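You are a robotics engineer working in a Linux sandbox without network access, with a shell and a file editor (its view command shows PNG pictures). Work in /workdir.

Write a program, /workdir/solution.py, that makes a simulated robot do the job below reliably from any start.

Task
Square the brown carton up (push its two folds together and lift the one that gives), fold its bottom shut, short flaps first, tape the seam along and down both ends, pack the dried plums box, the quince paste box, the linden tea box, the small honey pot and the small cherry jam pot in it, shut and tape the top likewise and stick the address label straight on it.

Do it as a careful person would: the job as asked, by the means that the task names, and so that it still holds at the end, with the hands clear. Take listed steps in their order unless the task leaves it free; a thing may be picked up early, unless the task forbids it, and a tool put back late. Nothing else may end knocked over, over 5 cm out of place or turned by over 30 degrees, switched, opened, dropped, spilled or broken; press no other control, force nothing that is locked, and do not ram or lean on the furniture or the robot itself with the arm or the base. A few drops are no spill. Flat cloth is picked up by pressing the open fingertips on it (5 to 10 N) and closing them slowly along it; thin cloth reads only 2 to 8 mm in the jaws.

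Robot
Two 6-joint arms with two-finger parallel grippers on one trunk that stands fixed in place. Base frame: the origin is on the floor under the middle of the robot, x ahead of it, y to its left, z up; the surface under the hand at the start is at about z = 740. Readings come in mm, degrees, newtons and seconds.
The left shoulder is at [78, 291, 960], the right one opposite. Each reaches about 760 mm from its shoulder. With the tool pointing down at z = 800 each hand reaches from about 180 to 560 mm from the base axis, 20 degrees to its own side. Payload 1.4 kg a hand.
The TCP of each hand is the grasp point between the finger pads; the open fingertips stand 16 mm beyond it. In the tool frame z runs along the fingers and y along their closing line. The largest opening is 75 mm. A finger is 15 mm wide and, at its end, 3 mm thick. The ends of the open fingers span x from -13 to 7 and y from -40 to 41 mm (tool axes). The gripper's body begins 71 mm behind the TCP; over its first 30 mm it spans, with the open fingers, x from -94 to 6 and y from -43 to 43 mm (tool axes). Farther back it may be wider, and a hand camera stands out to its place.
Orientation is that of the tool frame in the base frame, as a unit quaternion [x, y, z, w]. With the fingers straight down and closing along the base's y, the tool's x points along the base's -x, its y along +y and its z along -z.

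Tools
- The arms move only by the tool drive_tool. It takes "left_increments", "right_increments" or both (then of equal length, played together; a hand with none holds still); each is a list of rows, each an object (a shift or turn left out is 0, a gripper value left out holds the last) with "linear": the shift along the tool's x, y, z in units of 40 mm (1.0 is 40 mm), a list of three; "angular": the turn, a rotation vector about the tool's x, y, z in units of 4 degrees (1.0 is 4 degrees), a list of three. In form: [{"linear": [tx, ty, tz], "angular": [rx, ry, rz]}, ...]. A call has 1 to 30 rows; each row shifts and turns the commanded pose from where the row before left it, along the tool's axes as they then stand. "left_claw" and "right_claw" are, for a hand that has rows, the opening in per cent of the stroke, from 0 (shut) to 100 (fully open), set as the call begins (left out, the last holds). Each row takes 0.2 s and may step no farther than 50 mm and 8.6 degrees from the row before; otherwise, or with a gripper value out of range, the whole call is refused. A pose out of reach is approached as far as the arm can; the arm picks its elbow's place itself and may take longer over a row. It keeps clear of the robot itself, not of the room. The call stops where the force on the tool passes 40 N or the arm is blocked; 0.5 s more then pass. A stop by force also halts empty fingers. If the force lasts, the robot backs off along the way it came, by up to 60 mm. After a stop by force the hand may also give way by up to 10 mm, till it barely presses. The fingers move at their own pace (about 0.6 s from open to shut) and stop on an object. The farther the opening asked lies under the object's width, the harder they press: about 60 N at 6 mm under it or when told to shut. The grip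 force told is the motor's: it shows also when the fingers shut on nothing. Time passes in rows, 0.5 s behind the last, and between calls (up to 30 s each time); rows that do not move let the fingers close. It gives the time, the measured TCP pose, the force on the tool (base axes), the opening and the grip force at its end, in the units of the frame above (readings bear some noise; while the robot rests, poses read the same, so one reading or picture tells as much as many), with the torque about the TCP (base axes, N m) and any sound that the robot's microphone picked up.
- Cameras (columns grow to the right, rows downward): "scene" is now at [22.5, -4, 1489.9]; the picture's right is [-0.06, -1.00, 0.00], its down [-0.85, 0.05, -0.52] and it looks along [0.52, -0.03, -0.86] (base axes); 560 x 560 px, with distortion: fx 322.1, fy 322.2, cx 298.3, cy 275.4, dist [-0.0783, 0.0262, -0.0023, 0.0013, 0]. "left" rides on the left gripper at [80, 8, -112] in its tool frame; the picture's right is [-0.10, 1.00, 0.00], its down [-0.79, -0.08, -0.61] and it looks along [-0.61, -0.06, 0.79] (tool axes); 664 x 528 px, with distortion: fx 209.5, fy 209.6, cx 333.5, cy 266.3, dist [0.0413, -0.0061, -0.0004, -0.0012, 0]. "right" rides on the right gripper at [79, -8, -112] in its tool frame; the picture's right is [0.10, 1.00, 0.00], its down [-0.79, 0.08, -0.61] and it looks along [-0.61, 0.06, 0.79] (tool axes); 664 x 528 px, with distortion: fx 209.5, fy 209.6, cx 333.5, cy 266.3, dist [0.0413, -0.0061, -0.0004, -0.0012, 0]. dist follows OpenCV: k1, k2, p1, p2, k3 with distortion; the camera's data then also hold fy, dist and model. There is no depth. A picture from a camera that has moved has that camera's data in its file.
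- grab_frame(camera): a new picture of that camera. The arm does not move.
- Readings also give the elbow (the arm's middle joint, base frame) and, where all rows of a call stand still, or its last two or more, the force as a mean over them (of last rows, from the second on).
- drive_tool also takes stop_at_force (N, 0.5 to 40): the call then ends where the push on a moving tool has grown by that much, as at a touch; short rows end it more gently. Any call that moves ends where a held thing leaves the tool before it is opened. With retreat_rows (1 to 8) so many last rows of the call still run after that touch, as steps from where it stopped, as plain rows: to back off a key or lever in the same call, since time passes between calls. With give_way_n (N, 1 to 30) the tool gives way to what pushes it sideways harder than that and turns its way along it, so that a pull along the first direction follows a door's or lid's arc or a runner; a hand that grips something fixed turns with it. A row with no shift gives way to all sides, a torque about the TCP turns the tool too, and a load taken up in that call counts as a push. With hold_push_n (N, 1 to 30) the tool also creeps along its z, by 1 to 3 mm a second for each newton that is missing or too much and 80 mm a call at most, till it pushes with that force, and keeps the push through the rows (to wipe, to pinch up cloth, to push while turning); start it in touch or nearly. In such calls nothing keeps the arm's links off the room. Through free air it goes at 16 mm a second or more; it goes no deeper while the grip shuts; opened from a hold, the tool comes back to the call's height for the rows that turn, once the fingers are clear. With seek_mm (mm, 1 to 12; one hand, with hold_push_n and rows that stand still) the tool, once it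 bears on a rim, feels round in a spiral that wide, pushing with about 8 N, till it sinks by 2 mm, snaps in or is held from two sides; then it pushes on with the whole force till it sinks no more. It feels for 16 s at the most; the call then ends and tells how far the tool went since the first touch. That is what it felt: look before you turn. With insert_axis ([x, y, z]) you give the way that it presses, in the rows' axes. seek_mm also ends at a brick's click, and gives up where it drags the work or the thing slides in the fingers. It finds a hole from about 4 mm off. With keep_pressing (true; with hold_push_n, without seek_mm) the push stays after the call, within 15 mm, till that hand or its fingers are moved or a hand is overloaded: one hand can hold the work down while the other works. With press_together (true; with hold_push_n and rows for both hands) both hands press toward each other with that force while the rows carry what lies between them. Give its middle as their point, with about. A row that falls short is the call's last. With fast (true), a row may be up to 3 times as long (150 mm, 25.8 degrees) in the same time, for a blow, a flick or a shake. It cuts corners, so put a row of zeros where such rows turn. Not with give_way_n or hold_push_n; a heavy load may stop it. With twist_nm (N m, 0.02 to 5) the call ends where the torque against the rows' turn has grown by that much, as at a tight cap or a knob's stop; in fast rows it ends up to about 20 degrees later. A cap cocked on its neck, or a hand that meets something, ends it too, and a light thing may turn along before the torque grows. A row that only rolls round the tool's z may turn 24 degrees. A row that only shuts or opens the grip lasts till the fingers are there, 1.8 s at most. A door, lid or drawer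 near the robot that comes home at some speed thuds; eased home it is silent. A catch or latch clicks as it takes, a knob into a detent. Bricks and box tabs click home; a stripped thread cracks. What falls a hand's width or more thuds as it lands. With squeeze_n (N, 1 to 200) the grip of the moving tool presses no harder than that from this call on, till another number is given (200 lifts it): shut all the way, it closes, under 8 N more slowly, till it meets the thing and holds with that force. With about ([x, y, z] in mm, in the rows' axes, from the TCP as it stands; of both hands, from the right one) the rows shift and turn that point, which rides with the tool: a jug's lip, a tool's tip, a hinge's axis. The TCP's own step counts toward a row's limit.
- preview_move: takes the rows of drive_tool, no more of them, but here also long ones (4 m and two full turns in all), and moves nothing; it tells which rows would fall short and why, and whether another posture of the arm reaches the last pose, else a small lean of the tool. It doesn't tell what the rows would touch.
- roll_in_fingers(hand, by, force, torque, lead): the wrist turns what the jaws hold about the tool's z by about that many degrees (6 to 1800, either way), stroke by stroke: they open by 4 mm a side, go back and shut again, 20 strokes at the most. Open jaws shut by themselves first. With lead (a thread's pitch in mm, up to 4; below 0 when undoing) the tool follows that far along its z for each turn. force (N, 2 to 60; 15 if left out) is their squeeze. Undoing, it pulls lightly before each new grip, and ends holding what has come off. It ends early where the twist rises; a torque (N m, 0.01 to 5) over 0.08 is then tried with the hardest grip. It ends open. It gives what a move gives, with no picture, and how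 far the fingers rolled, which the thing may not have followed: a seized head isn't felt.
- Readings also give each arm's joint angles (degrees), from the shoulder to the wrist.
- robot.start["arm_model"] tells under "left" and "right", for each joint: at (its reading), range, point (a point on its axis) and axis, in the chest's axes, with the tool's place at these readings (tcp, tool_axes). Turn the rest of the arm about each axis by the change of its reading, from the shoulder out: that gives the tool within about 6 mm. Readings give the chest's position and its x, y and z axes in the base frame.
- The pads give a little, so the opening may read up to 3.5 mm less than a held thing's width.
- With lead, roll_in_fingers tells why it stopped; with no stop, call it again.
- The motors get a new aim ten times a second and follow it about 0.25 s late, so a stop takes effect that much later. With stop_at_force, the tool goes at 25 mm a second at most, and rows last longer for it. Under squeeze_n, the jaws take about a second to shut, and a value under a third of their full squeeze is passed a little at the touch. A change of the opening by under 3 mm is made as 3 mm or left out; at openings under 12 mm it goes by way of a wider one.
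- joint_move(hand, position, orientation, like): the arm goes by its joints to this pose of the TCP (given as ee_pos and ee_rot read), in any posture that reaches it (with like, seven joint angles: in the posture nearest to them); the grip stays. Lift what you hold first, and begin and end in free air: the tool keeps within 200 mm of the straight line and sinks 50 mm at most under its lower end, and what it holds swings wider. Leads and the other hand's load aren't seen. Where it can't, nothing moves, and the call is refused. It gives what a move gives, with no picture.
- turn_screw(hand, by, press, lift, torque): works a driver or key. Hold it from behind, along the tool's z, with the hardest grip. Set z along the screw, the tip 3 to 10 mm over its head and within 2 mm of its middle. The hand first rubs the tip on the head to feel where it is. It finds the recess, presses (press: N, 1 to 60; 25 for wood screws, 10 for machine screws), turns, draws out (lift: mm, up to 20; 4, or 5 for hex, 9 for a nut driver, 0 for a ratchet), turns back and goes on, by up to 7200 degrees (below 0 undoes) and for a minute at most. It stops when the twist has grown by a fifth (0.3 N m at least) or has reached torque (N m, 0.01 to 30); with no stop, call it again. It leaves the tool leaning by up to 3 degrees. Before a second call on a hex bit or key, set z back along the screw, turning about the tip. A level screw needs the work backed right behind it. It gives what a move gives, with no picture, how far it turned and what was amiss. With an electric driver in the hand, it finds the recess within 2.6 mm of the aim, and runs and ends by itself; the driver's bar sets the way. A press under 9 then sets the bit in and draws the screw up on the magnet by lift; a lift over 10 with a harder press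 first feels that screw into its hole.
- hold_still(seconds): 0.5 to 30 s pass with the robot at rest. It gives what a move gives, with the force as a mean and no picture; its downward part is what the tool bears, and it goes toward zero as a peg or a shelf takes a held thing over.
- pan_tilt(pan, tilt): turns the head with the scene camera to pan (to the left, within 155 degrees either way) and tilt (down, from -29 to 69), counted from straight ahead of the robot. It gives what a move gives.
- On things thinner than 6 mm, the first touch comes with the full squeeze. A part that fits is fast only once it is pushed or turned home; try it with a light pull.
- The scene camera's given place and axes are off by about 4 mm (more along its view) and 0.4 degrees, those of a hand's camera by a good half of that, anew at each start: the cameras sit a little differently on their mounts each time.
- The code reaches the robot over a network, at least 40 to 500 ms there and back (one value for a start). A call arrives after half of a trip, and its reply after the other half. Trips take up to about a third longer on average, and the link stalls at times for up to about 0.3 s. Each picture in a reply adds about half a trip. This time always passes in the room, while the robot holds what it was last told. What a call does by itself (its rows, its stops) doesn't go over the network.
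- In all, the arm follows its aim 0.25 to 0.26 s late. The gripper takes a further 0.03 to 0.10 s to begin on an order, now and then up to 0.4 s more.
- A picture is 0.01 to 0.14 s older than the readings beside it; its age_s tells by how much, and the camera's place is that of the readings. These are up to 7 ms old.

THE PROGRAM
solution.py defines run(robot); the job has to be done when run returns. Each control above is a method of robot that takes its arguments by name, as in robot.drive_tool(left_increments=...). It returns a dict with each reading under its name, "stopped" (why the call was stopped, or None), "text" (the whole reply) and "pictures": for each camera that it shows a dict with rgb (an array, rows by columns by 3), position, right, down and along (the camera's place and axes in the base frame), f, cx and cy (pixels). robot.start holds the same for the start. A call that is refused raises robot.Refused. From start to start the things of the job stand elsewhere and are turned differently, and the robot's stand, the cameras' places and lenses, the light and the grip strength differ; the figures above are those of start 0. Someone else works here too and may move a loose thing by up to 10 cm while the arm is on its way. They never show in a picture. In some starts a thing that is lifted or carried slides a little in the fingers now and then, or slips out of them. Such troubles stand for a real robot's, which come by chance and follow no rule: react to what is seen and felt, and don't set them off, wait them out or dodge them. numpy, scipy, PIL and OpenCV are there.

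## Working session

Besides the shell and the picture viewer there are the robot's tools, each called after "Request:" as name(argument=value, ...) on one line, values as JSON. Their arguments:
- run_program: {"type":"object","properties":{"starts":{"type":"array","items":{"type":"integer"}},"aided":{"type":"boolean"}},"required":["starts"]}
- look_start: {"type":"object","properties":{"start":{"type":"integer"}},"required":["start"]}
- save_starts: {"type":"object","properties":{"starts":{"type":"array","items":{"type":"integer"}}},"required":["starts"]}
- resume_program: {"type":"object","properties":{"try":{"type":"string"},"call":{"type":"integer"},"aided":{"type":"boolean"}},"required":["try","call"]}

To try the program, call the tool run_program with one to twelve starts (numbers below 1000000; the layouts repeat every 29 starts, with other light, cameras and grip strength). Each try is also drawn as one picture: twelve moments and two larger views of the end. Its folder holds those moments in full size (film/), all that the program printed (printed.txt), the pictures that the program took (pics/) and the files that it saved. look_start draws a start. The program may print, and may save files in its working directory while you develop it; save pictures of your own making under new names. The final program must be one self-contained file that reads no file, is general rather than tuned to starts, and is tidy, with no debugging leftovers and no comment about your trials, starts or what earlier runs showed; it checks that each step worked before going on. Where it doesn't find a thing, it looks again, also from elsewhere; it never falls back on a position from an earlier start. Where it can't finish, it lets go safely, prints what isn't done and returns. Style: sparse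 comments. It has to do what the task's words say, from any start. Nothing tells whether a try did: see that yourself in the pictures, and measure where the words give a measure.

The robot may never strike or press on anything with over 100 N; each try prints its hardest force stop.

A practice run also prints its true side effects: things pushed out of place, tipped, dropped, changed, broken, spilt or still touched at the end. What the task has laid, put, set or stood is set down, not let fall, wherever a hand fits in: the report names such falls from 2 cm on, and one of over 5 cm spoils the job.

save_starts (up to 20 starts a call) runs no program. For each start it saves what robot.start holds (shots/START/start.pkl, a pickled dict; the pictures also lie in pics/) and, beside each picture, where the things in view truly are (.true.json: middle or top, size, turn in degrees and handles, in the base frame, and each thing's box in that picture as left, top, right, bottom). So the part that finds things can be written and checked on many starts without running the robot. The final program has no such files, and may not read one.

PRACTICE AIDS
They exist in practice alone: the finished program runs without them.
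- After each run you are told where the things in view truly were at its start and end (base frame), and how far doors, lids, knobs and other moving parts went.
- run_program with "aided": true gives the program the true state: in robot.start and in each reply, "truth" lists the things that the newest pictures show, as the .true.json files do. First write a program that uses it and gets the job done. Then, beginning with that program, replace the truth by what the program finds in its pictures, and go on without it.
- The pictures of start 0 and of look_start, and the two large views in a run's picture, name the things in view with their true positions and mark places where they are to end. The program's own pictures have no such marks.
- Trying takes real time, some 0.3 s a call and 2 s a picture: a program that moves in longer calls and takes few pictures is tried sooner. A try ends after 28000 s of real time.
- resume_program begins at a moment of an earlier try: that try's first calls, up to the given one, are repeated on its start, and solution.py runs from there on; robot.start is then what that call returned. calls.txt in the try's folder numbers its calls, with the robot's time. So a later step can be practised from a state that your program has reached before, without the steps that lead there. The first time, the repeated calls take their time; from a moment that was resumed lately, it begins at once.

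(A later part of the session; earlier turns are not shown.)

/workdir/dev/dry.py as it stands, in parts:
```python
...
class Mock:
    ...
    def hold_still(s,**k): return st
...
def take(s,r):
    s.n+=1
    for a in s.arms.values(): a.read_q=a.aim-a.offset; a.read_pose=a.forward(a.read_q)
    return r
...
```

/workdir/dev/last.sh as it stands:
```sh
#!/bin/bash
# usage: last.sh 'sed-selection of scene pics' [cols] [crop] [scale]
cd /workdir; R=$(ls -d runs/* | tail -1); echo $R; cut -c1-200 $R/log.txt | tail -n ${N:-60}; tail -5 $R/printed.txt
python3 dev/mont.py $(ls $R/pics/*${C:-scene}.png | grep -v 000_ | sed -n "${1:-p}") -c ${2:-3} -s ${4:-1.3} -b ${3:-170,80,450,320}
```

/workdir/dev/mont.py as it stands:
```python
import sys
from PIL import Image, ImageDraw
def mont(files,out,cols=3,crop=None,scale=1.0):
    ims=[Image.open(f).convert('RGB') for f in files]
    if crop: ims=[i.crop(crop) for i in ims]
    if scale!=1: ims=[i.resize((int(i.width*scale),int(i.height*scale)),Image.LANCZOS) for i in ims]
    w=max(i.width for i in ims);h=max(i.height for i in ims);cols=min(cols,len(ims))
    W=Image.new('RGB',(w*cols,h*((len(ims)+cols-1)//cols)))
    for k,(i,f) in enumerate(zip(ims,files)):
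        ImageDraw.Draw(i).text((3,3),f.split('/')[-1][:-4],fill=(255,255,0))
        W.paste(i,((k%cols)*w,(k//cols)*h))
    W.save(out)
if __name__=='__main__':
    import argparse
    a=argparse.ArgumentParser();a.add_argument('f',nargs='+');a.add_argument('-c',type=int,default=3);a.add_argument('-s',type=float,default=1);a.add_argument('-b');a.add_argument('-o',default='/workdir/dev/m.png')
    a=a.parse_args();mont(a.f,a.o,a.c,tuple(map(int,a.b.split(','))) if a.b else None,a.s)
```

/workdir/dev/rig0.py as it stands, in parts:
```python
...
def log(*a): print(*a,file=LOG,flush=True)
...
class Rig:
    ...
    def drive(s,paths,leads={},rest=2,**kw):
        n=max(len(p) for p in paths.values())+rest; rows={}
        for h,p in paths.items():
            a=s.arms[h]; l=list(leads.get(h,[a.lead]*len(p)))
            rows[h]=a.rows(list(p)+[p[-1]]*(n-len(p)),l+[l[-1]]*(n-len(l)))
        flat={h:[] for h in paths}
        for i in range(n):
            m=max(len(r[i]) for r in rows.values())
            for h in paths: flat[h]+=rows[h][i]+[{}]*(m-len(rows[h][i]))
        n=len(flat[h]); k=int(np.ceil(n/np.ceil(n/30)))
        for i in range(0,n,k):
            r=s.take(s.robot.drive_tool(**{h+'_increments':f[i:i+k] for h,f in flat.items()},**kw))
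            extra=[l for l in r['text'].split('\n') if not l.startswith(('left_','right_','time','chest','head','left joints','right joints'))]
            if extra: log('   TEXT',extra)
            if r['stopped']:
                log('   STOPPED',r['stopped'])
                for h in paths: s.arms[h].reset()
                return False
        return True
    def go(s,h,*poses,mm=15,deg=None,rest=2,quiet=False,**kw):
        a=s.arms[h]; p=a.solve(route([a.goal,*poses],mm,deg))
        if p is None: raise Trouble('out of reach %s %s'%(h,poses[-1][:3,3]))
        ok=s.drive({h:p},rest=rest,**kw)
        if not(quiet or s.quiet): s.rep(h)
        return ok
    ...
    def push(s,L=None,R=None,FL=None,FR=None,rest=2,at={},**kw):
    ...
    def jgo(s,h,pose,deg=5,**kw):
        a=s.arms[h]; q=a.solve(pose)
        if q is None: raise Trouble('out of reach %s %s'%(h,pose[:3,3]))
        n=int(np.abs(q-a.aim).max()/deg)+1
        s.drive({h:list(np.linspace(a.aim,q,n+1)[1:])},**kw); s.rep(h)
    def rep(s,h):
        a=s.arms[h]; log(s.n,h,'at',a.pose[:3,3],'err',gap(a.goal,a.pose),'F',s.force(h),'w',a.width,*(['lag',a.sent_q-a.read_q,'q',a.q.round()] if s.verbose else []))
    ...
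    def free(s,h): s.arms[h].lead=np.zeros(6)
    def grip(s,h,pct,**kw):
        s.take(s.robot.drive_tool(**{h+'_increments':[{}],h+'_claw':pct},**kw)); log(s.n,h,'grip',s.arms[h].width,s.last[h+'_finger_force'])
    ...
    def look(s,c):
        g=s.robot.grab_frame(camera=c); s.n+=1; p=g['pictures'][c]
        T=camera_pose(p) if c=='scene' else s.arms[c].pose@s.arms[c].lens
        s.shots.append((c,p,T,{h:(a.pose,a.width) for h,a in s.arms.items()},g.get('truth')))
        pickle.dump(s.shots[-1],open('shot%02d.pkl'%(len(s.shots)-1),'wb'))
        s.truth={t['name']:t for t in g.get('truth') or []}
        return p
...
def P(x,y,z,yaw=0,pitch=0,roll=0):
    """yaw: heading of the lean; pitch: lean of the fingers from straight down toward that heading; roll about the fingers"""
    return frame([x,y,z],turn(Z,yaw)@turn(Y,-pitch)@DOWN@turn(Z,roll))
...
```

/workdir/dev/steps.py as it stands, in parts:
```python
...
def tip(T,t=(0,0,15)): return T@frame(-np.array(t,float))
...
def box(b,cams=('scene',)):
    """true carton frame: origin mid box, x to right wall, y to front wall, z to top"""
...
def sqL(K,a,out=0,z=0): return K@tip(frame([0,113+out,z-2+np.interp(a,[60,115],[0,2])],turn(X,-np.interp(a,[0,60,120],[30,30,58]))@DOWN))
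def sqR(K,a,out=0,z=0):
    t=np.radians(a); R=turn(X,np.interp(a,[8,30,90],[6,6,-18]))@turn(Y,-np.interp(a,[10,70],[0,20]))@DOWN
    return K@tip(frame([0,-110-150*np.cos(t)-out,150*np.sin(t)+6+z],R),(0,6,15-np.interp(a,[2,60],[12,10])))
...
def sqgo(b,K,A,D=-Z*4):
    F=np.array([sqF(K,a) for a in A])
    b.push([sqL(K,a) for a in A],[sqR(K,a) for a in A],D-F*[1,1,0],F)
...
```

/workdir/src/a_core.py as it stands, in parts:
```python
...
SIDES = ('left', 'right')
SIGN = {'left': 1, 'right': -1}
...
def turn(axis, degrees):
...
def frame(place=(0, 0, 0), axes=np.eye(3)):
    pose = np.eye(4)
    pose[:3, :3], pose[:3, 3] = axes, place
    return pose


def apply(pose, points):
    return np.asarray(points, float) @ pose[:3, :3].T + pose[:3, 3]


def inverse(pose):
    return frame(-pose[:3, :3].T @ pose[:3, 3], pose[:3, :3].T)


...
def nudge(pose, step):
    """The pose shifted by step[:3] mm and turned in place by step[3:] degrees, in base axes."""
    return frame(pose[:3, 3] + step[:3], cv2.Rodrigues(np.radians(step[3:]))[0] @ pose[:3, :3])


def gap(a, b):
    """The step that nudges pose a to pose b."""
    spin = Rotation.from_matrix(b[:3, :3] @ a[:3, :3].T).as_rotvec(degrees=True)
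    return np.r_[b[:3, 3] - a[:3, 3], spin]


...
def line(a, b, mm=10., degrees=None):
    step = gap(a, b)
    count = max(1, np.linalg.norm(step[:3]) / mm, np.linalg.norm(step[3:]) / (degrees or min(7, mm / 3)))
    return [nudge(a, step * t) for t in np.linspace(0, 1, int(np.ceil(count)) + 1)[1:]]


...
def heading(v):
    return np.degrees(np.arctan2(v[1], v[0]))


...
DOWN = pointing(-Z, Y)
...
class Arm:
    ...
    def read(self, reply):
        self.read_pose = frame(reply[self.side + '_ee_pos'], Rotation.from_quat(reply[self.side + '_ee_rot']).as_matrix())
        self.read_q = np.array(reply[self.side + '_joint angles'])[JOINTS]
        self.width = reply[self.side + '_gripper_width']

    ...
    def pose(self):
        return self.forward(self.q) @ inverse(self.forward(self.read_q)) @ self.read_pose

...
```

```bash
cd /workdir; dev/last.sh p 4 150,60,450,320 1.0
```

```text
runs/025_start12
resumed /workdir/runs/021_start12/state.pkl
3   BOX a=34.9 [412.  -23.7 817.5] x [  -4. -100.   -0.] z [100.  -4.   2.] res 2.6 
5   BOX a=30.5 [411.8 -89.4 817.3] x [  -5. -100.    0.] z [100.  -5.   1.] res 2.5 
7 right grip 36.0 0.0
12   BOX a=18.0 [411.8 -89.3 817.8] x [  -5. -100.   -0.] z [100.  -5.   1.] res 2.5 
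12 right at [ 375.7 -174.3  851. ] err [-29.6 -11.5 -39.5  -5.7   7.7   0.6] F [ 0.2  0.8 -1.1] w 36.0
16   BOX a=18.0 [411.9 -89.5 817.4] x [  -5. -100.   -0.] z [100.  -5.   1.] res 2.5 
18   BOX a=18.0 [411.9 -89.  817.6] x [  -5. -100.   -0.] z [100.  -5.   1.] res 2.3 
18 right at [ 381.5 -130.8  835.1] err [-26.4 -20.3 -34.5  -6.2   6.5   0. ] F [ 0.1  0.6 -0.9] w 36.0
20   BOX a=16.2 [412.1 -88.5 817.8] x [  -5. -100.    0.] z [100.  -5.   1.] res 2.4 
20 right at [389.  -89.4 803.9] err [-21.  -18.7 -23.7  -4.8   4.9  -0.2] F [ 0.2  0.8 -1.4] w 36.0
22   BOX a=2.0 [412.7 -86.9 817.3] x [  -6. -100.    0.] z [100.  -6.   1.] res 2.2 
22 right at [390.4 -74.9 766.7] err [-20.1 -15.3  -5.8  -3.7   4.3   0.1] F [ 2.1  1.7 -9.5] w 36.0
24   BOX a=5.4 [413.7 -86.5 817.6] x [  -6. -100.    0.] z [100.  -6.   1.] res 2.4 
26   BOX a=5.4 [413.9 -86.8 816.4] x [  -6. -100.    1.] z [100.  -6.   1.] res 2.3 
28   BOX a=5.4 [413.9 -86.8 816.4] x [  -6. -100.    1.] z [100.  -6.   1.] res 2.3 
30   BOX a=5.4 [413.5 -87.  816.9] x [  -6. -100.    0.] z [100.  -6.   1.] res 2.3 
32   BOX a=5.4 [413.5 -87.  816.9] x [  -6. -100.    0.] z [100.  -6.   1.] res 2.3 
```

View /workdir/dev/m.png

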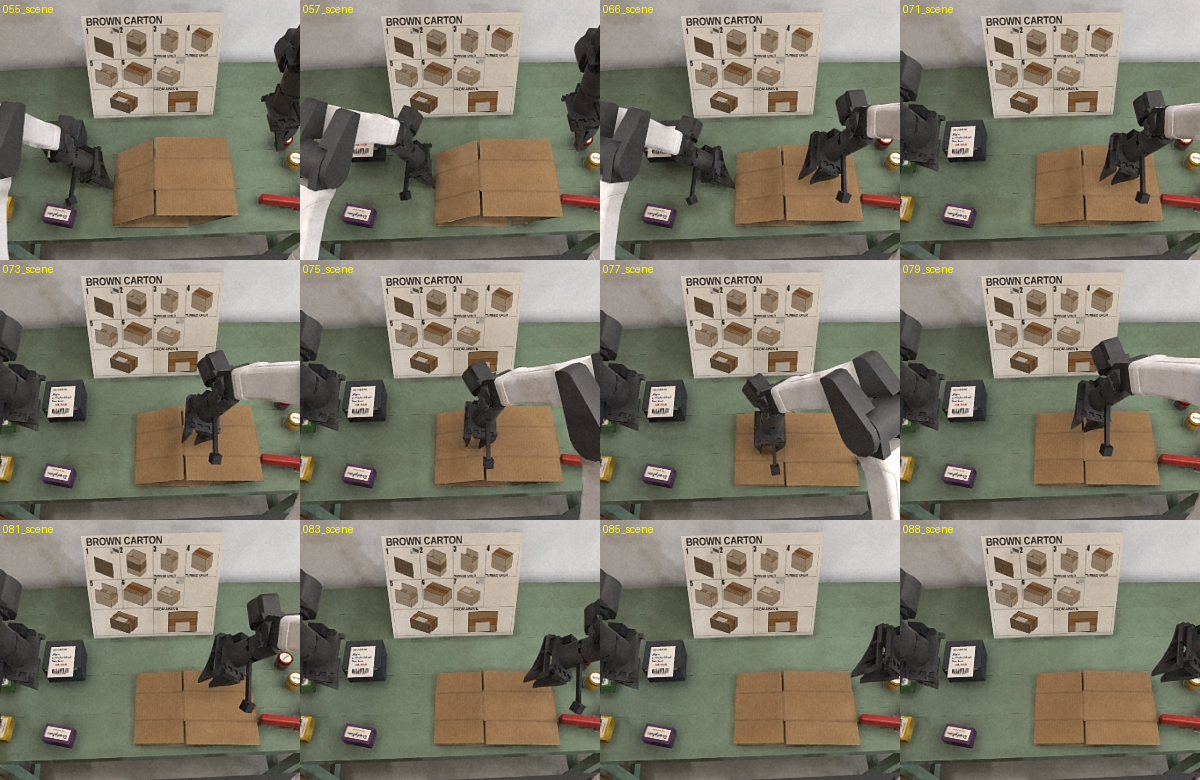

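```bash
cd /workdir
cat > solution.py <<'E'
import sys; sys.path.insert(0,'/workdir/dev')
from steps import *
def oR(K,a,d=128,out=0):
    t=np.radians(a); u=np.array([0,-np.cos(t),np.sin(t)]); n=np.array([0,-np.sin(t),-np.cos(t)])
    R=turn(X,np.interp(a,[90,110,150,175],[18,35,25,10]))@turn(Y,-20)@DOWN
    return K@tip(frame(np.array([0,-110,2])+u*d+n*(2+out),R)), K[:3,:3]@u, K[:3,:3]@n
def run(robot):
    b=Rig(robot); b.quiet=True; K=b.mem['K']
    sqgo(b,K,np.arange(62,90.1,2)); box(b); b.rep('right')
    log(b.right.pose[:3,3],sqR(K,90)[:3,3],oR(K,90)[0][:3,3])
    def F(a,f): T,u,n=oR(K,a); return -n*np.interp(a,[90,175],[3.3,5.5])-u*f
    R=line(sqR(K,90),oR(K,90)[0],5,4); b.push([sqL(K,90)]*len(R),R,-Z*4-F(90,0),F(90,0)); box(b)
    A=np.arange(92,128.1,2); FF=np.array([F(a,np.interp(a,[92,128],[0,2.5])) for a in A])
    b.push([sqL(K,a) for a in A],[oR(K,a)[0] for a in A],-Z*4-FF*[1,1,0]*.7,FF); box(b); b.rep('right')
    b.push(L=line(b.left.goal,frame([0,60,50])@b.left.goal,10),FL=0); b.go('left',P(350,260,960,-10,20)); box(b)
    for a0,a1 in((130,150),(152,174)):
        A=np.arange(a0,a1+.1,2); b.push(R=[oR(K,a)[0] for a in A],FR=[F(a,np.interp(a,[128,175],[2.5,0])) for a in A]); box(b); b.rep('right')
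    for a0,a1 in((174,130),(130,100),(100,70)):
        b.push(R=[oR(K,x,out=3)[0] for x in np.arange(a0,a1-.1,-2)],FR=0); box(b)
    b.push(R=line(b.right.goal,frame([0,-60,20])@b.right.goal,10)); box(b)
    b.take(robot.hold_still(seconds=20)); box(b)
E
python3 dev/dry.py 21 35 2>&1 | tail -5; cat /tmp/dry/log.txt | head
```

```text
35 95.9 s drive_tool
dry ok
   TEXT ['']
1 right at [ 407.5 -144.4  902.3] err [ 0.  0. -0. -0. -0.  0.] F [-0.1  2.7 -7.4] w 0.0
[ 407.5 -144.4  902.3] [ 407.5 -144.5  902.3] [ 404.  -146.4  883.4]
   TEXT ['']
   TEXT ['']
3 right at [406.5 -70.1 856.3] err [-0.  0. -0.  0.  0.  0.] F [ 0.5  2.4 -5.4] w 0.0
   TEXT ['']
   TEXT ['']
   TEXT ['']
6 right at [407.5 -36.2 820.5] err [ 0. -0.  0. -0.  0. -0.] F [ 0.4  1.8 -5.8] w 0.0
```

Request:
resume_program(try="021_start12", call=35, aided=true)

```text
start 12: the program ran to its end; ended at 167 s after 23 calls; force stops 1, the hardest at 41 N; side effects: none; picture: runs/026_start12/film.png
truly, at the start (base frame, mm): brown carton middle [440.0, 25.0, 742.0], turned -90.0 degrees; dried plums box middle [327.0, 244.0, 758.0], turned 77.0 degrees; brown carton inside top [395.0, 25.0, 818.0], turned -90.0 degrees; quince paste box middle [357.0, 420.0, 754.0], turned -6.0 degrees; linden tea box middle [530.0, 435.0, 760.0], turned -176.0 degrees; small honey pot middle [483.0, -488.0, 761.0], turned 83.0 degrees; small cherry jam pot middle [563.0, -473.0, 761.0], turned 130.0 degrees; address label middle [550.0, 240.0, 815.0], turned -90.0 degrees; red tape gun middle [456.0, -341.0, 769.0], turned 2.0 degrees; brown carton left bottom flap middle [355.0, 60.0, 748.0], turned to 0.0 degrees (shut 90.0, open 0.0); brown carton front bottom flap middle [351.0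, 25.0, 742.0], turned to 0.0 degrees (shut 90.0, open 0.0); brown carton left wall middle [440.0, 60.0, 748.0], turned to 2.0 degrees (shut 90.0, open 0.0); brown carton right bottom flap middle [355.0, -160.0, 744.0], turned to -0.0 degrees (shut 90.0, open 0.0); brown carton left top flap middle [525.0, 60.0, 748.0], turned to 0.0 degrees (shut 90.0, open 0.0); brown carton back bottom flap middle [351.0, -125.0, 751.0], turned to 0.0 degrees (shut 90.0, open 0.0); label feeder middle [576.0, 240.0, 777.0], turned -90.0 degrees
truly, at the end (base frame, mm): brown carton middle [422.0, 9.0, 742.0], turned -95.0 degrees; dried plums box middle [327.0, 244.0, 758.0], turned 77.0 degrees; quince paste box middle [357.0, 420.0, 754.0], turned -6.0 degrees; linden tea box middle [530.0, 435.0, 760.0], turned -176.0 degrees; small honey pot middle [483.0, -488.0, 761.0], turned 83.0 degrees; small cherry jam pot middle [563.0, -473.0, 761.0], turned 130.0 degrees; address label middle [550.0, 240.0, 815.0], turned -90.0 degrees; brown carton right wall middle [412.0, -99.0, 819.0], turned to 92.6 degrees (shut 90.0, open 0.0); brown carton right top flap middle [497.0, -107.0, 819.0], turned to -0.0 degrees (shut 90.0, open 0.0); brown carton right bottom flap middle [327.0, -91.0, 819.0], turned to -0.0 degrees (shut 90.0, open 0.0); brown carton left bottom flap middle [348.0, 132.0, 819.0], turned to 0.0 degrees (shut 90.0, open 0.0); brown carton left wall middle [433.0, 124.0, 819.0], turned to 92.6 degrees (shut 90.0, open 0.0); brown carton back bottom flap middle [334.0, 24.0, 895.0], turned to 0.0 degrees (shut 90.0, open 0.0); brown carton back wall middle [423.0, 16.0, 895.0], turned to 87.4 degrees (shut 90.0, open 0.0); brown carton left top flap middle [517.0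, 115.0, 819.0], turned to 1.3 degrees (shut 90.0, open 0.0); brown carton back top flap middle [511.0, 7.0, 896.0], turned to -1.3 degrees (shut 90.0, open 0.0)
truly, parts that move: brown carton left bottom flap turns from 90 (shut) to 0 (open) degrees: 0 at the start, 0 to 0 on the way, 0 at the end; brown carton front bottom flap turns from 90 (shut) to 0 (open) degrees: 0 at the start, 0 to 0.7 on the way, 0.7 at the end; brown carton left wall turns from 90 (shut) to 0 (open) degrees: 2 at the start, 2 to 135 on the way, 92.6 at the end; brown carton right bottom flap turns from 90 (shut) to 0 (open) degrees: -0 at the start, -0 to -0 on the way, -0 at the end; brown carton left top flap turns from 90 (shut) to 0 (open) degrees: 0 at the start, 0 to 4 on the way, 1.3 at the end; brown carton back bottom flap turns from 90 (shut) to 0 (open) degrees: 0 at the start, 0 to 0 on the way, 0 at the end; brown carton right wall turns from 90 (shut) to 0 (open) degrees: 62.2 at the start, 62.2 to 135 on the way, 92.6 at the end; brown carton back wall turns from 90 (shut) to 0 (open) degrees: 117.8 at the start, 45 to 117.8 on the way, 87.4 at the end
```

```bash
cd /workdir; dev/last.sh p 4 150,60,450,320 1.0
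```

```text
runs/026_start12
resumed /workdir/runs/021_start12/state.pkl
2   BOX a=92.9 [410.3 -25.  820.1] x [  -6. -100.   -0.] z [100.  -6.   1.] res 3.4 
2 right at [ 400.7 -138.3  885.7] err [ -6.8   6.1 -16.7   1.4   2.4   0.1] F [-0.3  1.7 -1.4] w 0.0
[ 400.7 -138.3  885.7] [ 407.5 -144.5  902.3] [ 404.  -146.4  883.4]
4   BOX a=91.6 [412.5 -24.5 821.1] x [  -5. -100.    0.] z [100.  -5.  -0.] res 3.7 
6   BOX a=135.0 [404.6 -37.5 825. ] x [  -8. -100.   -5.] z [100.  -8.   2.] res 3.5 le_t=4
6 right at [395.9 -76.1 844.8] err [-10.5  -6.1 -11.5  -1.6   2.5   0.4] F [ 1.2  3.  -4.4] w 0.0
9   BOX a=132.7 [405.2 -31.8 819.5] x [  -7. -100.   -0.] z [100.  -7.   2.] res 4.0 
11   BOX a=135.0 [420.2   5.7 819.3] x [  -5. -100.   -0.] z [100.  -5.   2.] res 3.9 ba_t=-2
11 right at [411.9 -33.1 839.1] err [ 4.4  3.1 18.6  2.2 -1.   0.3] F [  3.7   6.3 -14.9] w 0.0
   TEXT ['stops so far: 1, the hardest at 41 N', 'stopped in row 12 (right hand): the force on the tool passed its limit at 41 N (the readings are from after the stop); the commanded pose is now the m
   STOPPED stopped in row 12 (right hand): the force on the tool passed its limit at 41 N (the readings are from after the stop); the commanded pose is now the measured one
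13   BOX a=135.0 [423.2   9.1 819.8] x [  -8. -100.   -1.] z [100.  -8.   2.] res 3.8 ba_t=-2
13 right at [415.8 -28.5 841.5] err [ 0.1 -0.   0.3 -0.  -0.1  0.1] F [0. 0. 0.] w 0.0
   TEXT ['stops so far: 1, the hardest at 41 N']
15   BOX a=116.4 [421.7   8.4 819.7] x [ -10. -100.   -0.] z [100. -10.   1.] res 3.8 
   TEXT ['stops so far: 1, the hardest at 41 N']
17   BOX a=92.6 [422.1   8.7 819.3] x [ -10. -100.   -0.] z [100. -10.   1.] res 3.5 
   TEXT ['stops so far: 1, the hardest at 41 N']
19   BOX a=92.6 [422.1   8.7 819.3] x [ -10. -100.   -0.] z [100. -10.   1.] res 3.5 
   TEXT ['stops so far: 1, the hardest at 41 N']
21   BOX a=92.6 [421.9   9.  819.6] x [  -9. -100.   -0.] z [100.  -9.  -0.] res 3.4 
23   BOX a=92.6 [421.9   9.  819.6] x [  -9. -100.   -0.] z [100.  -9.  -0.] res 3.4 
```

View /workdir/dev/m.png

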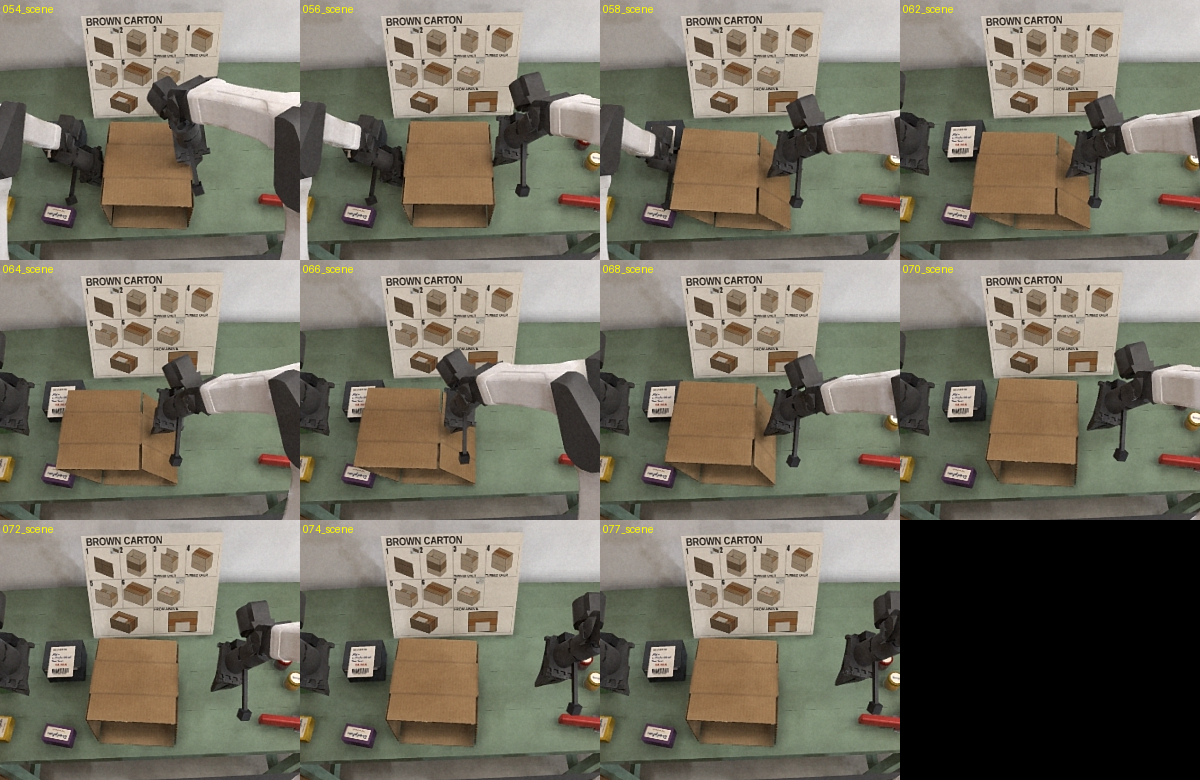

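```bash
cd /workdir
python3 - <<'E'
s=open('/workdir/dev/rig0.py').read()
s=s.replace("'left joints','right joints'))]","'left joints','right joints','stops so far')) and l]")
s=s.replace("log('   TEXT',extra)","log('   TEXT',*extra)")
open('/workdir/dev/rig0.py','w').write(s)
E
cat >> dev/steps.py <<'E'
def oR(K,a,d=128,out=0):
    t=np.radians(a); u=np.array([0,-np.cos(t),np.sin(t)]); n=np.array([0,-np.sin(t),-np.cos(t)])
    R=turn(X,np.interp(a,[90,110,150,175],[18,35,25,10]))@turn(Y,-20)@DOWN
    return K@tip(frame(np.array([0,-110,2])+u*d+n*(2+out),R)), K[:3,:3]@u, K[:3,:3]@n
def mframe(B):
    y=B[:3,0]*np.sign(B[1,0]); return frame(B[:3,3],turn(Z,heading(y)-90))
def palm(M,h,g,out=0,beta=50):
    s=SIGN[h]; d=turn(Y,-g)@-Z; z=np.cos(np.radians(beta))*d-s*np.sin(np.radians(beta))*Y
    x=-s*np.cos(np.radians(beta))*Y-np.sin(np.radians(beta))*d
    return M@tip(frame([0,s*(110+out),0],np.c_[x,np.cross(z,x),z]),(6,0,15))
def flip(b,M,M2,g0=60,g1=-30,N=6,top=905):
    for h in SIDES:
        b.free(h); b.grip(h,85); b.jgo(h,frame([0,0,70])@palm(M,h,g0,50)); b.go(h,palm(M,h,g0,50),palm(M,h,g0,10))
    def mv(Ms,gs,outs,Ns,**k):
        n=max(np.size(gs),np.size(outs),np.size(Ns),len(Ms)); Ms=Ms*(n//len(Ms)); gs,outs,Ns=[np.broadcast_to(v,n) for v in(gs,outs,Ns)]
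        F=np.array([m[:3,1]*f for m,f in zip(Ms,Ns)])
        b.push(*[[palm(m,h,g,o) for m,g,o in zip(Ms,gs,outs)] for h in SIDES],-F,F,**k)
    mv([M],g0,np.linspace(10,0,5),0); mv([M],g0,0,np.linspace(0,N,6)); box(b)
    U=frame([0,0,top-M[2,3]])@M; U2=frame([0,0,top-M2[2,3]])@M2
    mv(line(M,U,10),g0,0,N); box(b)
    mv([nudge(U,gap(U,U2)*t) for t in np.linspace(0,1,24)],np.linspace(g0,g1,24),0,N); box(b)
    mv(line(U2,M2,6),g1,0,N); box(b); mv([M2],g1,0,np.linspace(N,0,4)); mv([M2],g1,np.linspace(0,60,8),0)
E
cat > solution.py <<'E'
import sys; sys.path.insert(0,'/workdir/dev')
from steps import *
def run(robot):
    b=Rig(robot); b.quiet=True
    M=mframe(box(b)); flip(b,M,frame([400,0,864]))
    b.go('left',P(330,260,980,-10,20)); b.go('right',P(330,-260,980,10,20)); box(b)
E
tail -3 runs/026_start12/calls.txt; python3 dev/dry.py 26 22 2>&1 | tail -5
```

```text
56 145.5 s grab_frame
57 166.5 s hold_still
58 166.8 s grab_frame
22 64.7 s drive_tool
dry ok
```

```bash
cd /workdir; python3 dev/dry.py 26 57 2>&1 | tail -5
```

```text
57 166.5 s hold_still
dry ok
```

Request:
resume_program(try="026_start12", call=57, aided=true)

```text
start 12: the program ran to its end; ended at 223 s after 21 calls; force stops 1, the hardest at 41 N; side effects: none; picture: runs/027_start12/film.png
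truly, at the start (base frame, mm): brown carton middle [440.0, 25.0, 742.0], turned -90.0 degrees; dried plums box middle [327.0, 244.0, 758.0], turned 77.0 degrees; brown carton inside top [395.0, 25.0, 818.0], turned -90.0 degrees; quince paste box middle [357.0, 420.0, 754.0], turned -6.0 degrees; linden tea box middle [530.0, 435.0, 760.0], turned -176.0 degrees; small honey pot middle [483.0, -488.0, 761.0], turned 83.0 degrees; small cherry jam pot middle [563.0, -473.0, 761.0], turned 130.0 degrees; address label middle [550.0, 240.0, 815.0], turned -90.0 degrees; red tape gun middle [456.0, -341.0, 769.0], turned 2.0 degrees; brown carton left bottom flap middle [355.0, 60.0, 748.0], turned to 0.0 degrees (shut 90.0, open 0.0); brown carton front bottom flap middle [351.0, 25.0, 742.0], turned to 0.0 degrees (shut 90.0, open 0.0); brown carton left wall middle [440.0, 60.0, 748.0], turned to 2.0 degrees (shut 90.0, open 0.0); brown carton right bottom flap middle [355.0, -160.0, 744.0], turned to -0.0 degrees (shut 90.0, open 0.0); brown carton left top flap middle [525.0, 60.0, 748.0], turned to 0.0 degrees (shut 90.0, open 0.0); brown carton back bottom flap middle [351.0, -125.0, 751.0], turned to 0.0 degrees (shut 90.0, open 0.0); label feeder middle [576.0, 240.0, 777.0], turned -90.0 degrees
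truly, at the end (base frame, mm): brown carton middle [403.0, 78.0, 742.0], turned -96.0 degrees; dried plums box middle [327.0, 244.0, 758.0], turned 77.0 degrees; brown carton inside top [359.0, 82.0, 818.0], turned -96.0 degrees; quince paste box middle [357.0, 420.0, 754.0], turned -6.0 degrees; linden tea box middle [530.0, 435.0, 760.0], turned -176.0 degrees; small honey pot middle [483.0, -488.0, 761.0], turned 83.0 degrees; small cherry jam pot middle [563.0, -473.0, 761.0], turned 130.0 degrees; address label middle [550.0, 240.0, 815.0], turned -90.0 degrees; brown carton left bottom flap middle [326.0, 162.0, 810.0], turned to 0.0 degrees (shut 90.0, open 0.0); brown carton left wall middle [411.0, 153.0, 810.0], turned to 61.2 degrees (shut 90.0, open 0.0); brown carton left top flap middle [495.0, 144.0, 810.0], turned to 0.8 degrees (shut 90.0, open 0.0); brown carton right wall middle [388.0, -69.0, 809.0], turned to 61.2 degrees (shut 90.0, open 0.0); brown carton right bottom flap middle [304.0, -61.0, 808.0], turned to -0.0 degrees (shut 90.0, open 0.0); brown carton back bottom flap middle [308.0, 15.0, 877.0], turned to 0.0 degrees (shut 90.0, open 0.0); brown carton back wall middle [396.0, 6.0, 877.0], turned to 118.8 degrees (shut 90.0, open 0.0); brown carton right top flap middle [473.0, -78.0, 808.0], turned to 0.1 degrees (shut 90.0, open 0.0)
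truly, parts that move: brown carton left bottom flap turns from 90 (shut) to 0 (open) degrees: 0 at the start, 0 to 0 on the way, 0 at the end; brown carton front bottom flap turns from 90 (shut) to 0 (open) degrees: 0 at the start, 0 to 0.7 on the way, 0.6 at the end; brown carton left wall turns from 90 (shut) to 0 (open) degrees: 2 at the start, 2 to 135 on the way, 61.2 at the end; brown carton right bottom flap turns from 90 (shut) to 0 (open) degrees: -0 at the start, -0 to -0 on the way, -0 at the end; brown carton left top flap turns from 90 (shut) to 0 (open) degrees: 0 at the start, 0 to 5.6 on the way, 0.8 at the end; brown carton back bottom flap turns from 90 (shut) to 0 (open) degrees: 0 at the start, 0 to 0 on the way, 0 at the end; brown carton right wall turns from 90 (shut) to 0 (open) degrees: 62.2 at the start, 61.2 to 135 on the way, 61.2 at the end; brown carton back wall turns from 90 (shut) to 0 (open) degrees: 117.8 at the start, 45 to 118.8 on the way, 118.8 at the end
```

```bash
cd /workdir; dev/last.sh p 3 130,40,470,320 1.1
```

```text
runs/027_start12
resumed /workdir/runs/026_start12/state.pkl
1   BOX a=92.6 [421.9   9.  819.6] x [  -9. -100.   -0.] z [100.  -9.  -0.] res 3.4 
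2 left grip 63.8 0.0
3 left at [436.7 182.6 890. ] err [ 2.6 -1.5 -2.1 -0.5  0.5  0.7] F [-3.4  2.6 -1.3] w 63.8
5 right grip 64.1 0.1
6 right at [ 396.  -165.7  882. ] err [ -5.3  -0.5 -10.2   0.5   1.8  -0. ] F [ 0.6  1.1 -0.7] w 64.1
10   BOX a=89.0 [422.1   9.1 818.6] x [  -9. -100.   -0.] z [100.  -9.   1.] res 3.4 
12   BOX a=88.5 [420.6  11.3 819.2] x [-12. -99.  -0.] z [ 99. -12.   0.] res 3.4 
14   BOX a=72.9 [406.4  36.5 818.6] x [  -9. -100.    0.] z [100.  -9.   1.] res 3.2 
16   BOX a=69.7 [411.8  35.9 821.8] x [  -9. -100.    0.] z [99. -9. -6.] res 3.2 
21   BOX a=61.2 [403.3  77.4 817.7] x [-10. -99.  -0.] z [ 99. -10.  -0.] res 3.2 
```

View /workdir/dev/m.png

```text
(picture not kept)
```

```bash
cd /workdir; cat > solution.py <<'E'
import sys; sys.path.insert(0,'/workdir/dev')
from steps import *
def run(robot):
    b=Rig(robot); b.verbose=True
    M=mframe(box(b)); g0=60
    for h in SIDES:
        b.free(h); b.grip(h,85); b.jgo(h,frame([0,0,70])@palm(M,h,g0,50)); b.go(h,palm(M,h,g0,50),palm(M,h,g0,10))
    def mv(Ms,gs,outs,Ns,**k):
        n=max(np.size(gs),np.size(outs),np.size(Ns),len(Ms)); Ms=Ms*(n//len(Ms)); gs,outs,Ns=[np.broadcast_to(v,n) for v in(gs,outs,Ns)]
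        F=np.array([m[:3,1]*f for m,f in zip(Ms,Ns)])
        b.push(*[[palm(m,h,g,o) for m,g,o in zip(Ms,gs,outs)] for h in SIDES],-F,F,**k)
        for h in SIDES: log('    tips',h,apply(inverse(M)@b.arms[h].pose,[[6,33,15],[6,-33,15]]).ravel(),b.last[h+'_ft_force'])
    mv([M],g0,np.linspace(10,0,5),0); mv([M],g0,0,np.linspace(0,6,6)); box(b); b.look('left'); b.look('right')
    mv([M],g0,0,np.linspace(6,12,6)); box(b); b.look('left'); b.look('right')
    mv(line(M,frame([0,0,30])@M,5),g0,0,12); box(b); b.look('left'); b.look('right')
E
python3 dev/dry.py 26 57 2>&1 | tail -5
```

```text
57 166.5 s hold_still
dry ok
```

Request:
resume_program(try="026_start12", call=57, aided=true)

```text
start 12: the program ran to its end; ended at 201 s after 20 calls; force stops 0; side effects: sk parcel right is still touched; sk parcel left is still touched; picture: runs/028_start12/film.png
truly, at the start (base frame, mm): brown carton middle [440.0, 25.0, 742.0], turned -90.0 degrees; dried plums box middle [327.0, 244.0, 758.0], turned 77.0 degrees; brown carton inside top [395.0, 25.0, 818.0], turned -90.0 degrees; quince paste box middle [357.0, 420.0, 754.0], turned -6.0 degrees; linden tea box middle [530.0, 435.0, 760.0], turned -176.0 degrees; small honey pot middle [483.0, -488.0, 761.0], turned 83.0 degrees; small cherry jam pot middle [563.0, -473.0, 761.0], turned 130.0 degrees; address label middle [550.0, 240.0, 815.0], turned -90.0 degrees; red tape gun middle [456.0, -341.0, 769.0], turned 2.0 degrees; brown carton left bottom flap middle [355.0, 60.0, 748.0], turned to 0.0 degrees (shut 90.0, open 0.0); brown carton front bottom flap middle [351.0, 25.0, 742.0], turned to 0.0 degrees (shut 90.0, open 0.0); brown carton left wall middle [440.0, 60.0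, 748.0], turned to 2.0 degrees (shut 90.0, open 0.0); brown carton right bottom flap middle [355.0, -160.0, 744.0], turned to -0.0 degrees (shut 90.0, open 0.0); brown carton left top flap middle [525.0, 60.0, 748.0], turned to 0.0 degrees (shut 90.0, open 0.0); brown carton back bottom flap middle [351.0, -125.0, 751.0], turned to 0.0 degrees (shut 90.0, open 0.0); label feeder middle [576.0, 240.0, 777.0], turned -90.0 degrees
truly, at the end (base frame, mm): dried plums box middle [327.0, 244.0, 758.0], turned 77.0 degrees; quince paste box middle [357.0, 420.0, 754.0], turned -6.0 degrees; linden tea box middle [530.0, 435.0, 760.0], turned -176.0 degrees; address label middle [550.0, 240.0, 815.0], turned -90.0 degrees; brown carton right wall middle [408.0, -103.0, 819.0], turned to 89.9 degrees (shut 90.0, open 0.0); brown carton left wall middle [433.0, 119.0, 819.0], turned to 89.9 degrees (shut 90.0, open 0.0); brown carton left top flap middle [517.0, 109.0, 819.0], turned to 1.3 degrees (shut 90.0, open 0.0); brown carton right bottom flap middle [324.0, -94.0, 818.0], turned to -0.0 degrees (shut 90.0, open 0.0); brown carton right top flap middle [493.0, -112.0, 818.0], turned to -0.0 degrees (shut 90.0, open 0.0); brown carton left bottom flap middle [348.0, 129.0, 819.0], turned to 0.0 degrees (shut 90.0, open 0.0); brown carton back wall middle [420.0, 8.0, 895.0], turned to 90.1 degrees (shut 90.0, open 0.0); brown carton back top flap middle [509.0, -1.0, 896.0], turned to -1.3 degrees (shut 90.0, open 0.0); brown carton back bottom flap middle [332.0, 18.0, 895.0], turned to 0.0 degrees (shut 90.0, open 0.0); brown carton front bottom flap middle [332.0, 18.0, 742.0], turned to 0.7 degrees (shut 90.0, open 0.0); label feeder middle [576.0, 240.0,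 777.0], turned -90.0 degrees; leaflet middle [799.0, -50.0, 873.0], turned -90.0 degrees
truly, parts that move: brown carton left bottom flap turns from 90 (shut) to 0 (open) degrees: 0 at the start, 0 to 0 on the way, 0 at the end; brown carton front bottom flap turns from 90 (shut) to 0 (open) degrees: 0 at the start, 0 to 0.7 on the way, 0.7 at the end; brown carton left wall turns from 90 (shut) to 0 (open) degrees: 2 at the start, 2 to 92.6 on the way, 89.9 at the end; brown carton right bottom flap turns from 90 (shut) to 0 (open) degrees: -0 at the start, -0 to -0 on the way, -0 at the end; brown carton left top flap turns from 90 (shut) to 0 (open) degrees: 0 at the start, 0 to 1.3 on the way, 1.3 at the end; brown carton back bottom flap turns from 90 (shut) to 0 (open) degrees: 0 at the start, 0 to 0 on the way, 0 at the end; brown carton right wall turns from 90 (shut) to 0 (open) degrees: 92.6 at the start, 88.8 to 92.6 on the way, 89.9 at the end; brown carton right top flap turns from 90 (shut) to 0 (open) degrees: -0 at the start, -0 to -0 on the way, -0 at the end
```

```bash
cd /workdir; R=$(ls -d runs/* | tail -1); cut -c1-220 $R/log.txt; python3 dev/mont.py $(ls $R/pics/*left.png $R/pics/*right.png | grep -v 000_ | sort) -c 2 -s 0.7
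```

```text
resumed /workdir/runs/026_start12/state.pkl
1   BOX a=92.6 [421.9   9.  819.6] x [  -9. -100.   -0.] z [100.  -9.  -0.] res 3.4 
2 left grip 63.8 0.0
3 left at [436.7 182.6 890. ] err [ 2.6 -1.5 -2.1 -0.5  0.5  0.7] F [-3.4  2.6 -1.3] w 63.8 lag [-0.6 -0.   0.6  1.5 -1.2 -1.4] q [ -8.  29. 135. -34.  30.  78.]
4 left at [433.2 142.8 822. ] err [ 2.9 -1.4 -0.1 -0.7  0.3  0.8] F [-2.4  1.8 -1.8] w 63.8 lag [-0.1  0.1  0.9  1.4  0.3 -1.6] q [ -1.  46. 136. -59.  35.  87.]
5 right grip 64.1 0.1
6 right at [ 396.  -165.7  882. ] err [ -5.3  -0.5 -10.2   0.5   1.8  -0. ] F [ 0.6  1.1 -0.7] w 64.1 lag [ 0.1 -1.1  0.1  0.1 -0.3  0.4] q [ -3.  24. 154. -58.  41.  92.]
7 right at [ 402.4 -125.3  815.6] err [-2.6  0.1 -6.5  1.   0.9  0.2] F [ 1.   1.3 -2.1] w 64.1 lag [ 0.4 -1.5 -0.4  1.1  1.6 -0.4] q [  5.  49. 149. -83.  49.  98.]
8 left at [435. 135. 822.] err [ 5.6  0.8 -0.2 -0.6 -0.   1.4] F [-2.4  0.8 -1.8] w 63.8 lag [ 0.2 -0.1  1.1  1.5 -0.1 -1.5] q [  1.  46. 136. -61.  37.  88.]
8 right at [ 406.1 -117.9  815.3] err [ 0.1 -2.4 -6.8  0.7  0.9 -0.5] F [ 1.1  2.5 -1.8] w 64.1 lag [ 0.6 -1.2 -0.3  0.8  1.  -0.3] q [  7.  49. 149. -83.  51.  99.]
    tips left [-10.4 110.7 -28.6  22.5 112.1  28.6] [1.6, 2.3, 3.1]
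    tips right [  17.5 -113.    21.6  -16.4 -112.   -35. ] [-1.6, -2.6, 4.2]
9 left at [433.8 133.8 822. ] err [ 4.4 -0.4 -0.2 -0.7 -0.4  1.2] F [-3.4 -4.1 -2.2] w 63.8 lag [ 1.7 -0.2  1.   2.4 -2.6 -1.6] q [  1.  46. 137. -62.  37.  88.]
9 right at [ 406.  -116.7  816.2] err [ 0.  -1.3 -6.   0.8  0.7 -0.4] F [ 1.4  7.9 -1.9] w 64.1 lag [ 1.9 -1.5 -0.5  0.5 -1.4 -0.4] q [  7.  49. 149. -83.  51.  99.]
    tips left [-11.4 109.4 -28.7  21.2 110.8  28.8] [2.3, 8.1, 2.7]
    tips right [  17.2 -111.8   22.5  -16.6 -110.9  -34.2] [-1.0, -7.9, 3.7]
10   BOX a=88.9 [422.1   9.1 818.6] x [  -9. -100.   -0.] z [100.  -9.   1.] res 3.4 
13 left at [433.1 132.4 821.8] err [ 3.7 -1.8 -0.3 -0.5 -0.6  0.9] F [-4.2 -9.2 -2.2] w 63.5 lag [ 3.1 -0.2  1.1  2.8 -5.1 -1.4] q [  1.  46. 137. -62.  37.  88.]
13 right at [ 405.5 -115.8  816.4] err [-0.5 -0.4 -5.7  0.8  0.5 -0.2] F [ 1.6 12.9 -1.7] w 64.1 lag [ 3.1 -1.6 -0.8  0.1 -3.8 -0.4] q [  7.  49. 149. -83.  51.  99.]
    tips left [-12.  108.1 -28.9  20.4 109.1  28.6] [0.9, 13.0, 4.0]
    tips right [  16.5 -110.9   22.8  -17.1 -110.   -34. ] [-0.2, -12.1, 1.5]
14   BOX a=89.1 [422.2   8.9 819.3] x [  -9. -100.   -0.] z [100.  -9.   1.] res 3.4 
17 left at [433.9 132.4 849. ] err [ 4.5 -1.8 -3.2 -0.3 -0.3  0.9] F [-4.5 -9.  -2.1] w 63.5 lag [ 3.1 -2.5  1.4  4.1 -5.1 -1.1] q [  1.  39. 138. -56.  37.  88.]
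17 right at [ 400.6 -115.4  843.4] err [-5.3 -0.  -8.8  0.6  1.1 -0. ] F [ 1.3 12.6 -2.6] w 64.1 lag [ 3.  -3.8 -0.4  2.4 -3.8 -0.4] q [  8.  40. 152. -77.  51.  99.]
    tips left [-11.3 108.2  -1.8  21.3 109.   55.6] [4.8, 10.9, -4.6]
    tips right [  11.8 -110.8   49.5  -22.3 -110.3   -7. ] [0.8, -11.4, -6.1]
18   BOX a=89.9 [420.6   8.4 819.3] x [-11. -99.  -0.] z [ 99. -11.   1.] res 3.4 
```

View /workdir/dev/m.png

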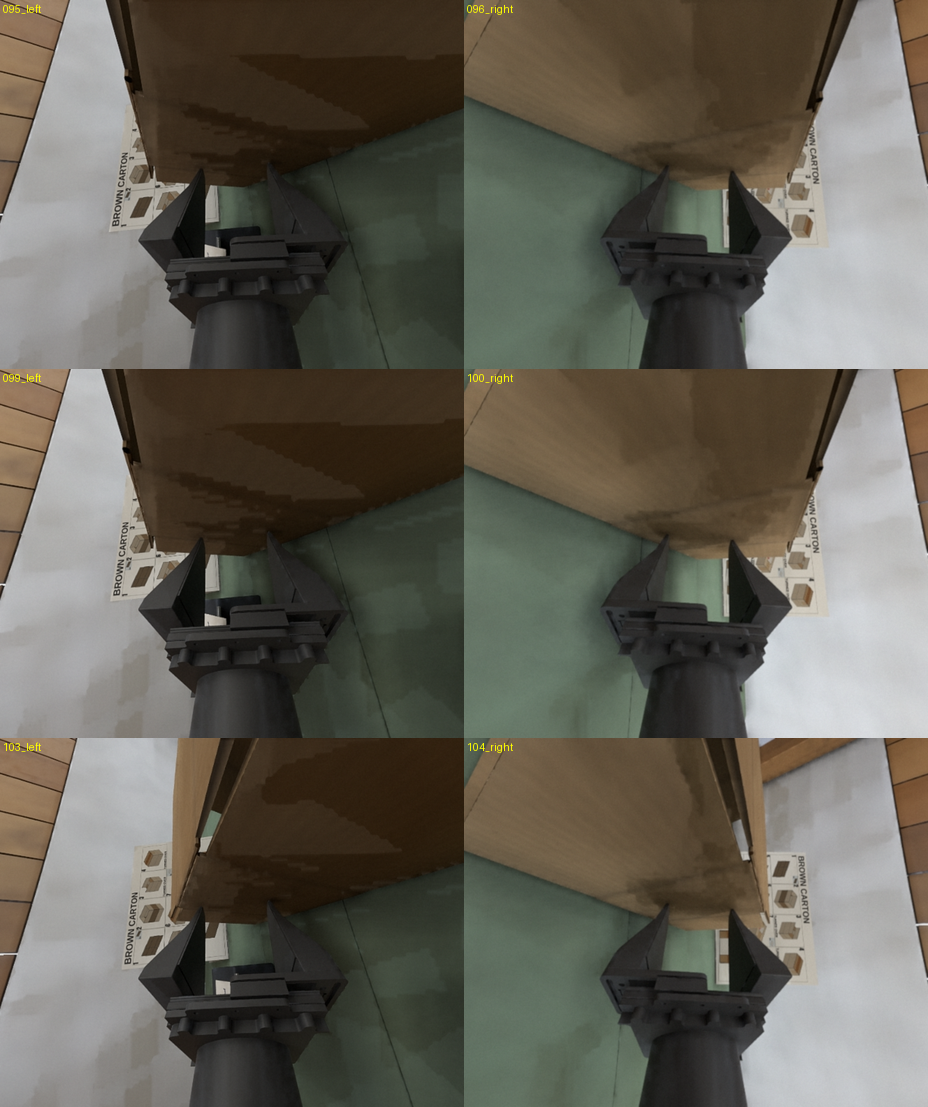

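```bash
cd /workdir; cat > solution.py <<'E'
import sys; sys.path.insert(0,'/workdir/dev')
from steps import *
def run(robot):
    b=Rig(robot); b.quiet=True
    M=mframe(box(b)); g0=60
    for h in SIDES:
        b.free(h); b.grip(h,85); b.jgo(h,frame([0,0,70])@palm(M,h,g0,50)); b.go(h,palm(M,h,g0,50),palm(M,h,g0,10))
    def mv(Ms,gs,outs,Ns,**k):
        n=max(np.size(gs),np.size(outs),np.size(Ns),len(Ms)); Ms=Ms*(n//len(Ms)); gs,outs,Ns=[np.broadcast_to(v,n) for v in(gs,outs,Ns)]
        F=np.array([m[:3,1]*f for m,f in zip(Ms,Ns)])
        b.push(*[[palm(m,h,g,o) for m,g,o in zip(Ms,gs,outs)] for h in SIDES],-F,F,**k)
        for h in SIDES: log('    tips',h,apply(inverse(M)@b.arms[h].pose,[[6,33,15],[6,-33,15]]).ravel(),b.last[h+'_ft_force'])
        log(b.last['time'],[(t['name'],t['centre']) for t in b.last.get('truth',[]) if 'left wall' in t['name']])
    mv([M],g0,np.linspace(10,0,5),0); mv([M],g0,0,np.linspace(0,12,6)); box(b)
    U=frame([0,0,40])@M
    mv(line(M,U,40),g0,0,12,rest=0)
    for i in range(4): box(b)
    mv(line(U,M,10),g0,0,12); box(b)
    V=frame([-30,0,0])@M
    mv(line(M,V,10),g0,0,12); box(b)
    mv(line(V,M,10),g0,0,12); box(b)
    mv([M],g0,0,np.linspace(12,25,6)); box(b)
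    mv(line(M,U,10),g0,0,25,rest=0)
    for i in range(3): box(b)
E
python3 dev/dry.py 26 57 2>&1 | tail -5
```

```text
    ~~~~~~^^^^^^^^^^^^^^^^^^^^^^^^^^^^^^^^^^^^^^^^^^^^^^^^^^^^^^^^^^^^^^^^^^^^^^^^^
  File "/workdir/dev/rig0.py", line 68, in push
    if ps[h] is None: raise Trouble('out of reach '+h)
                      ^^^^^^^^^^^^^^^^^^^^^^^^^^^^^^^^
a_core.Trouble: out of reach right
```

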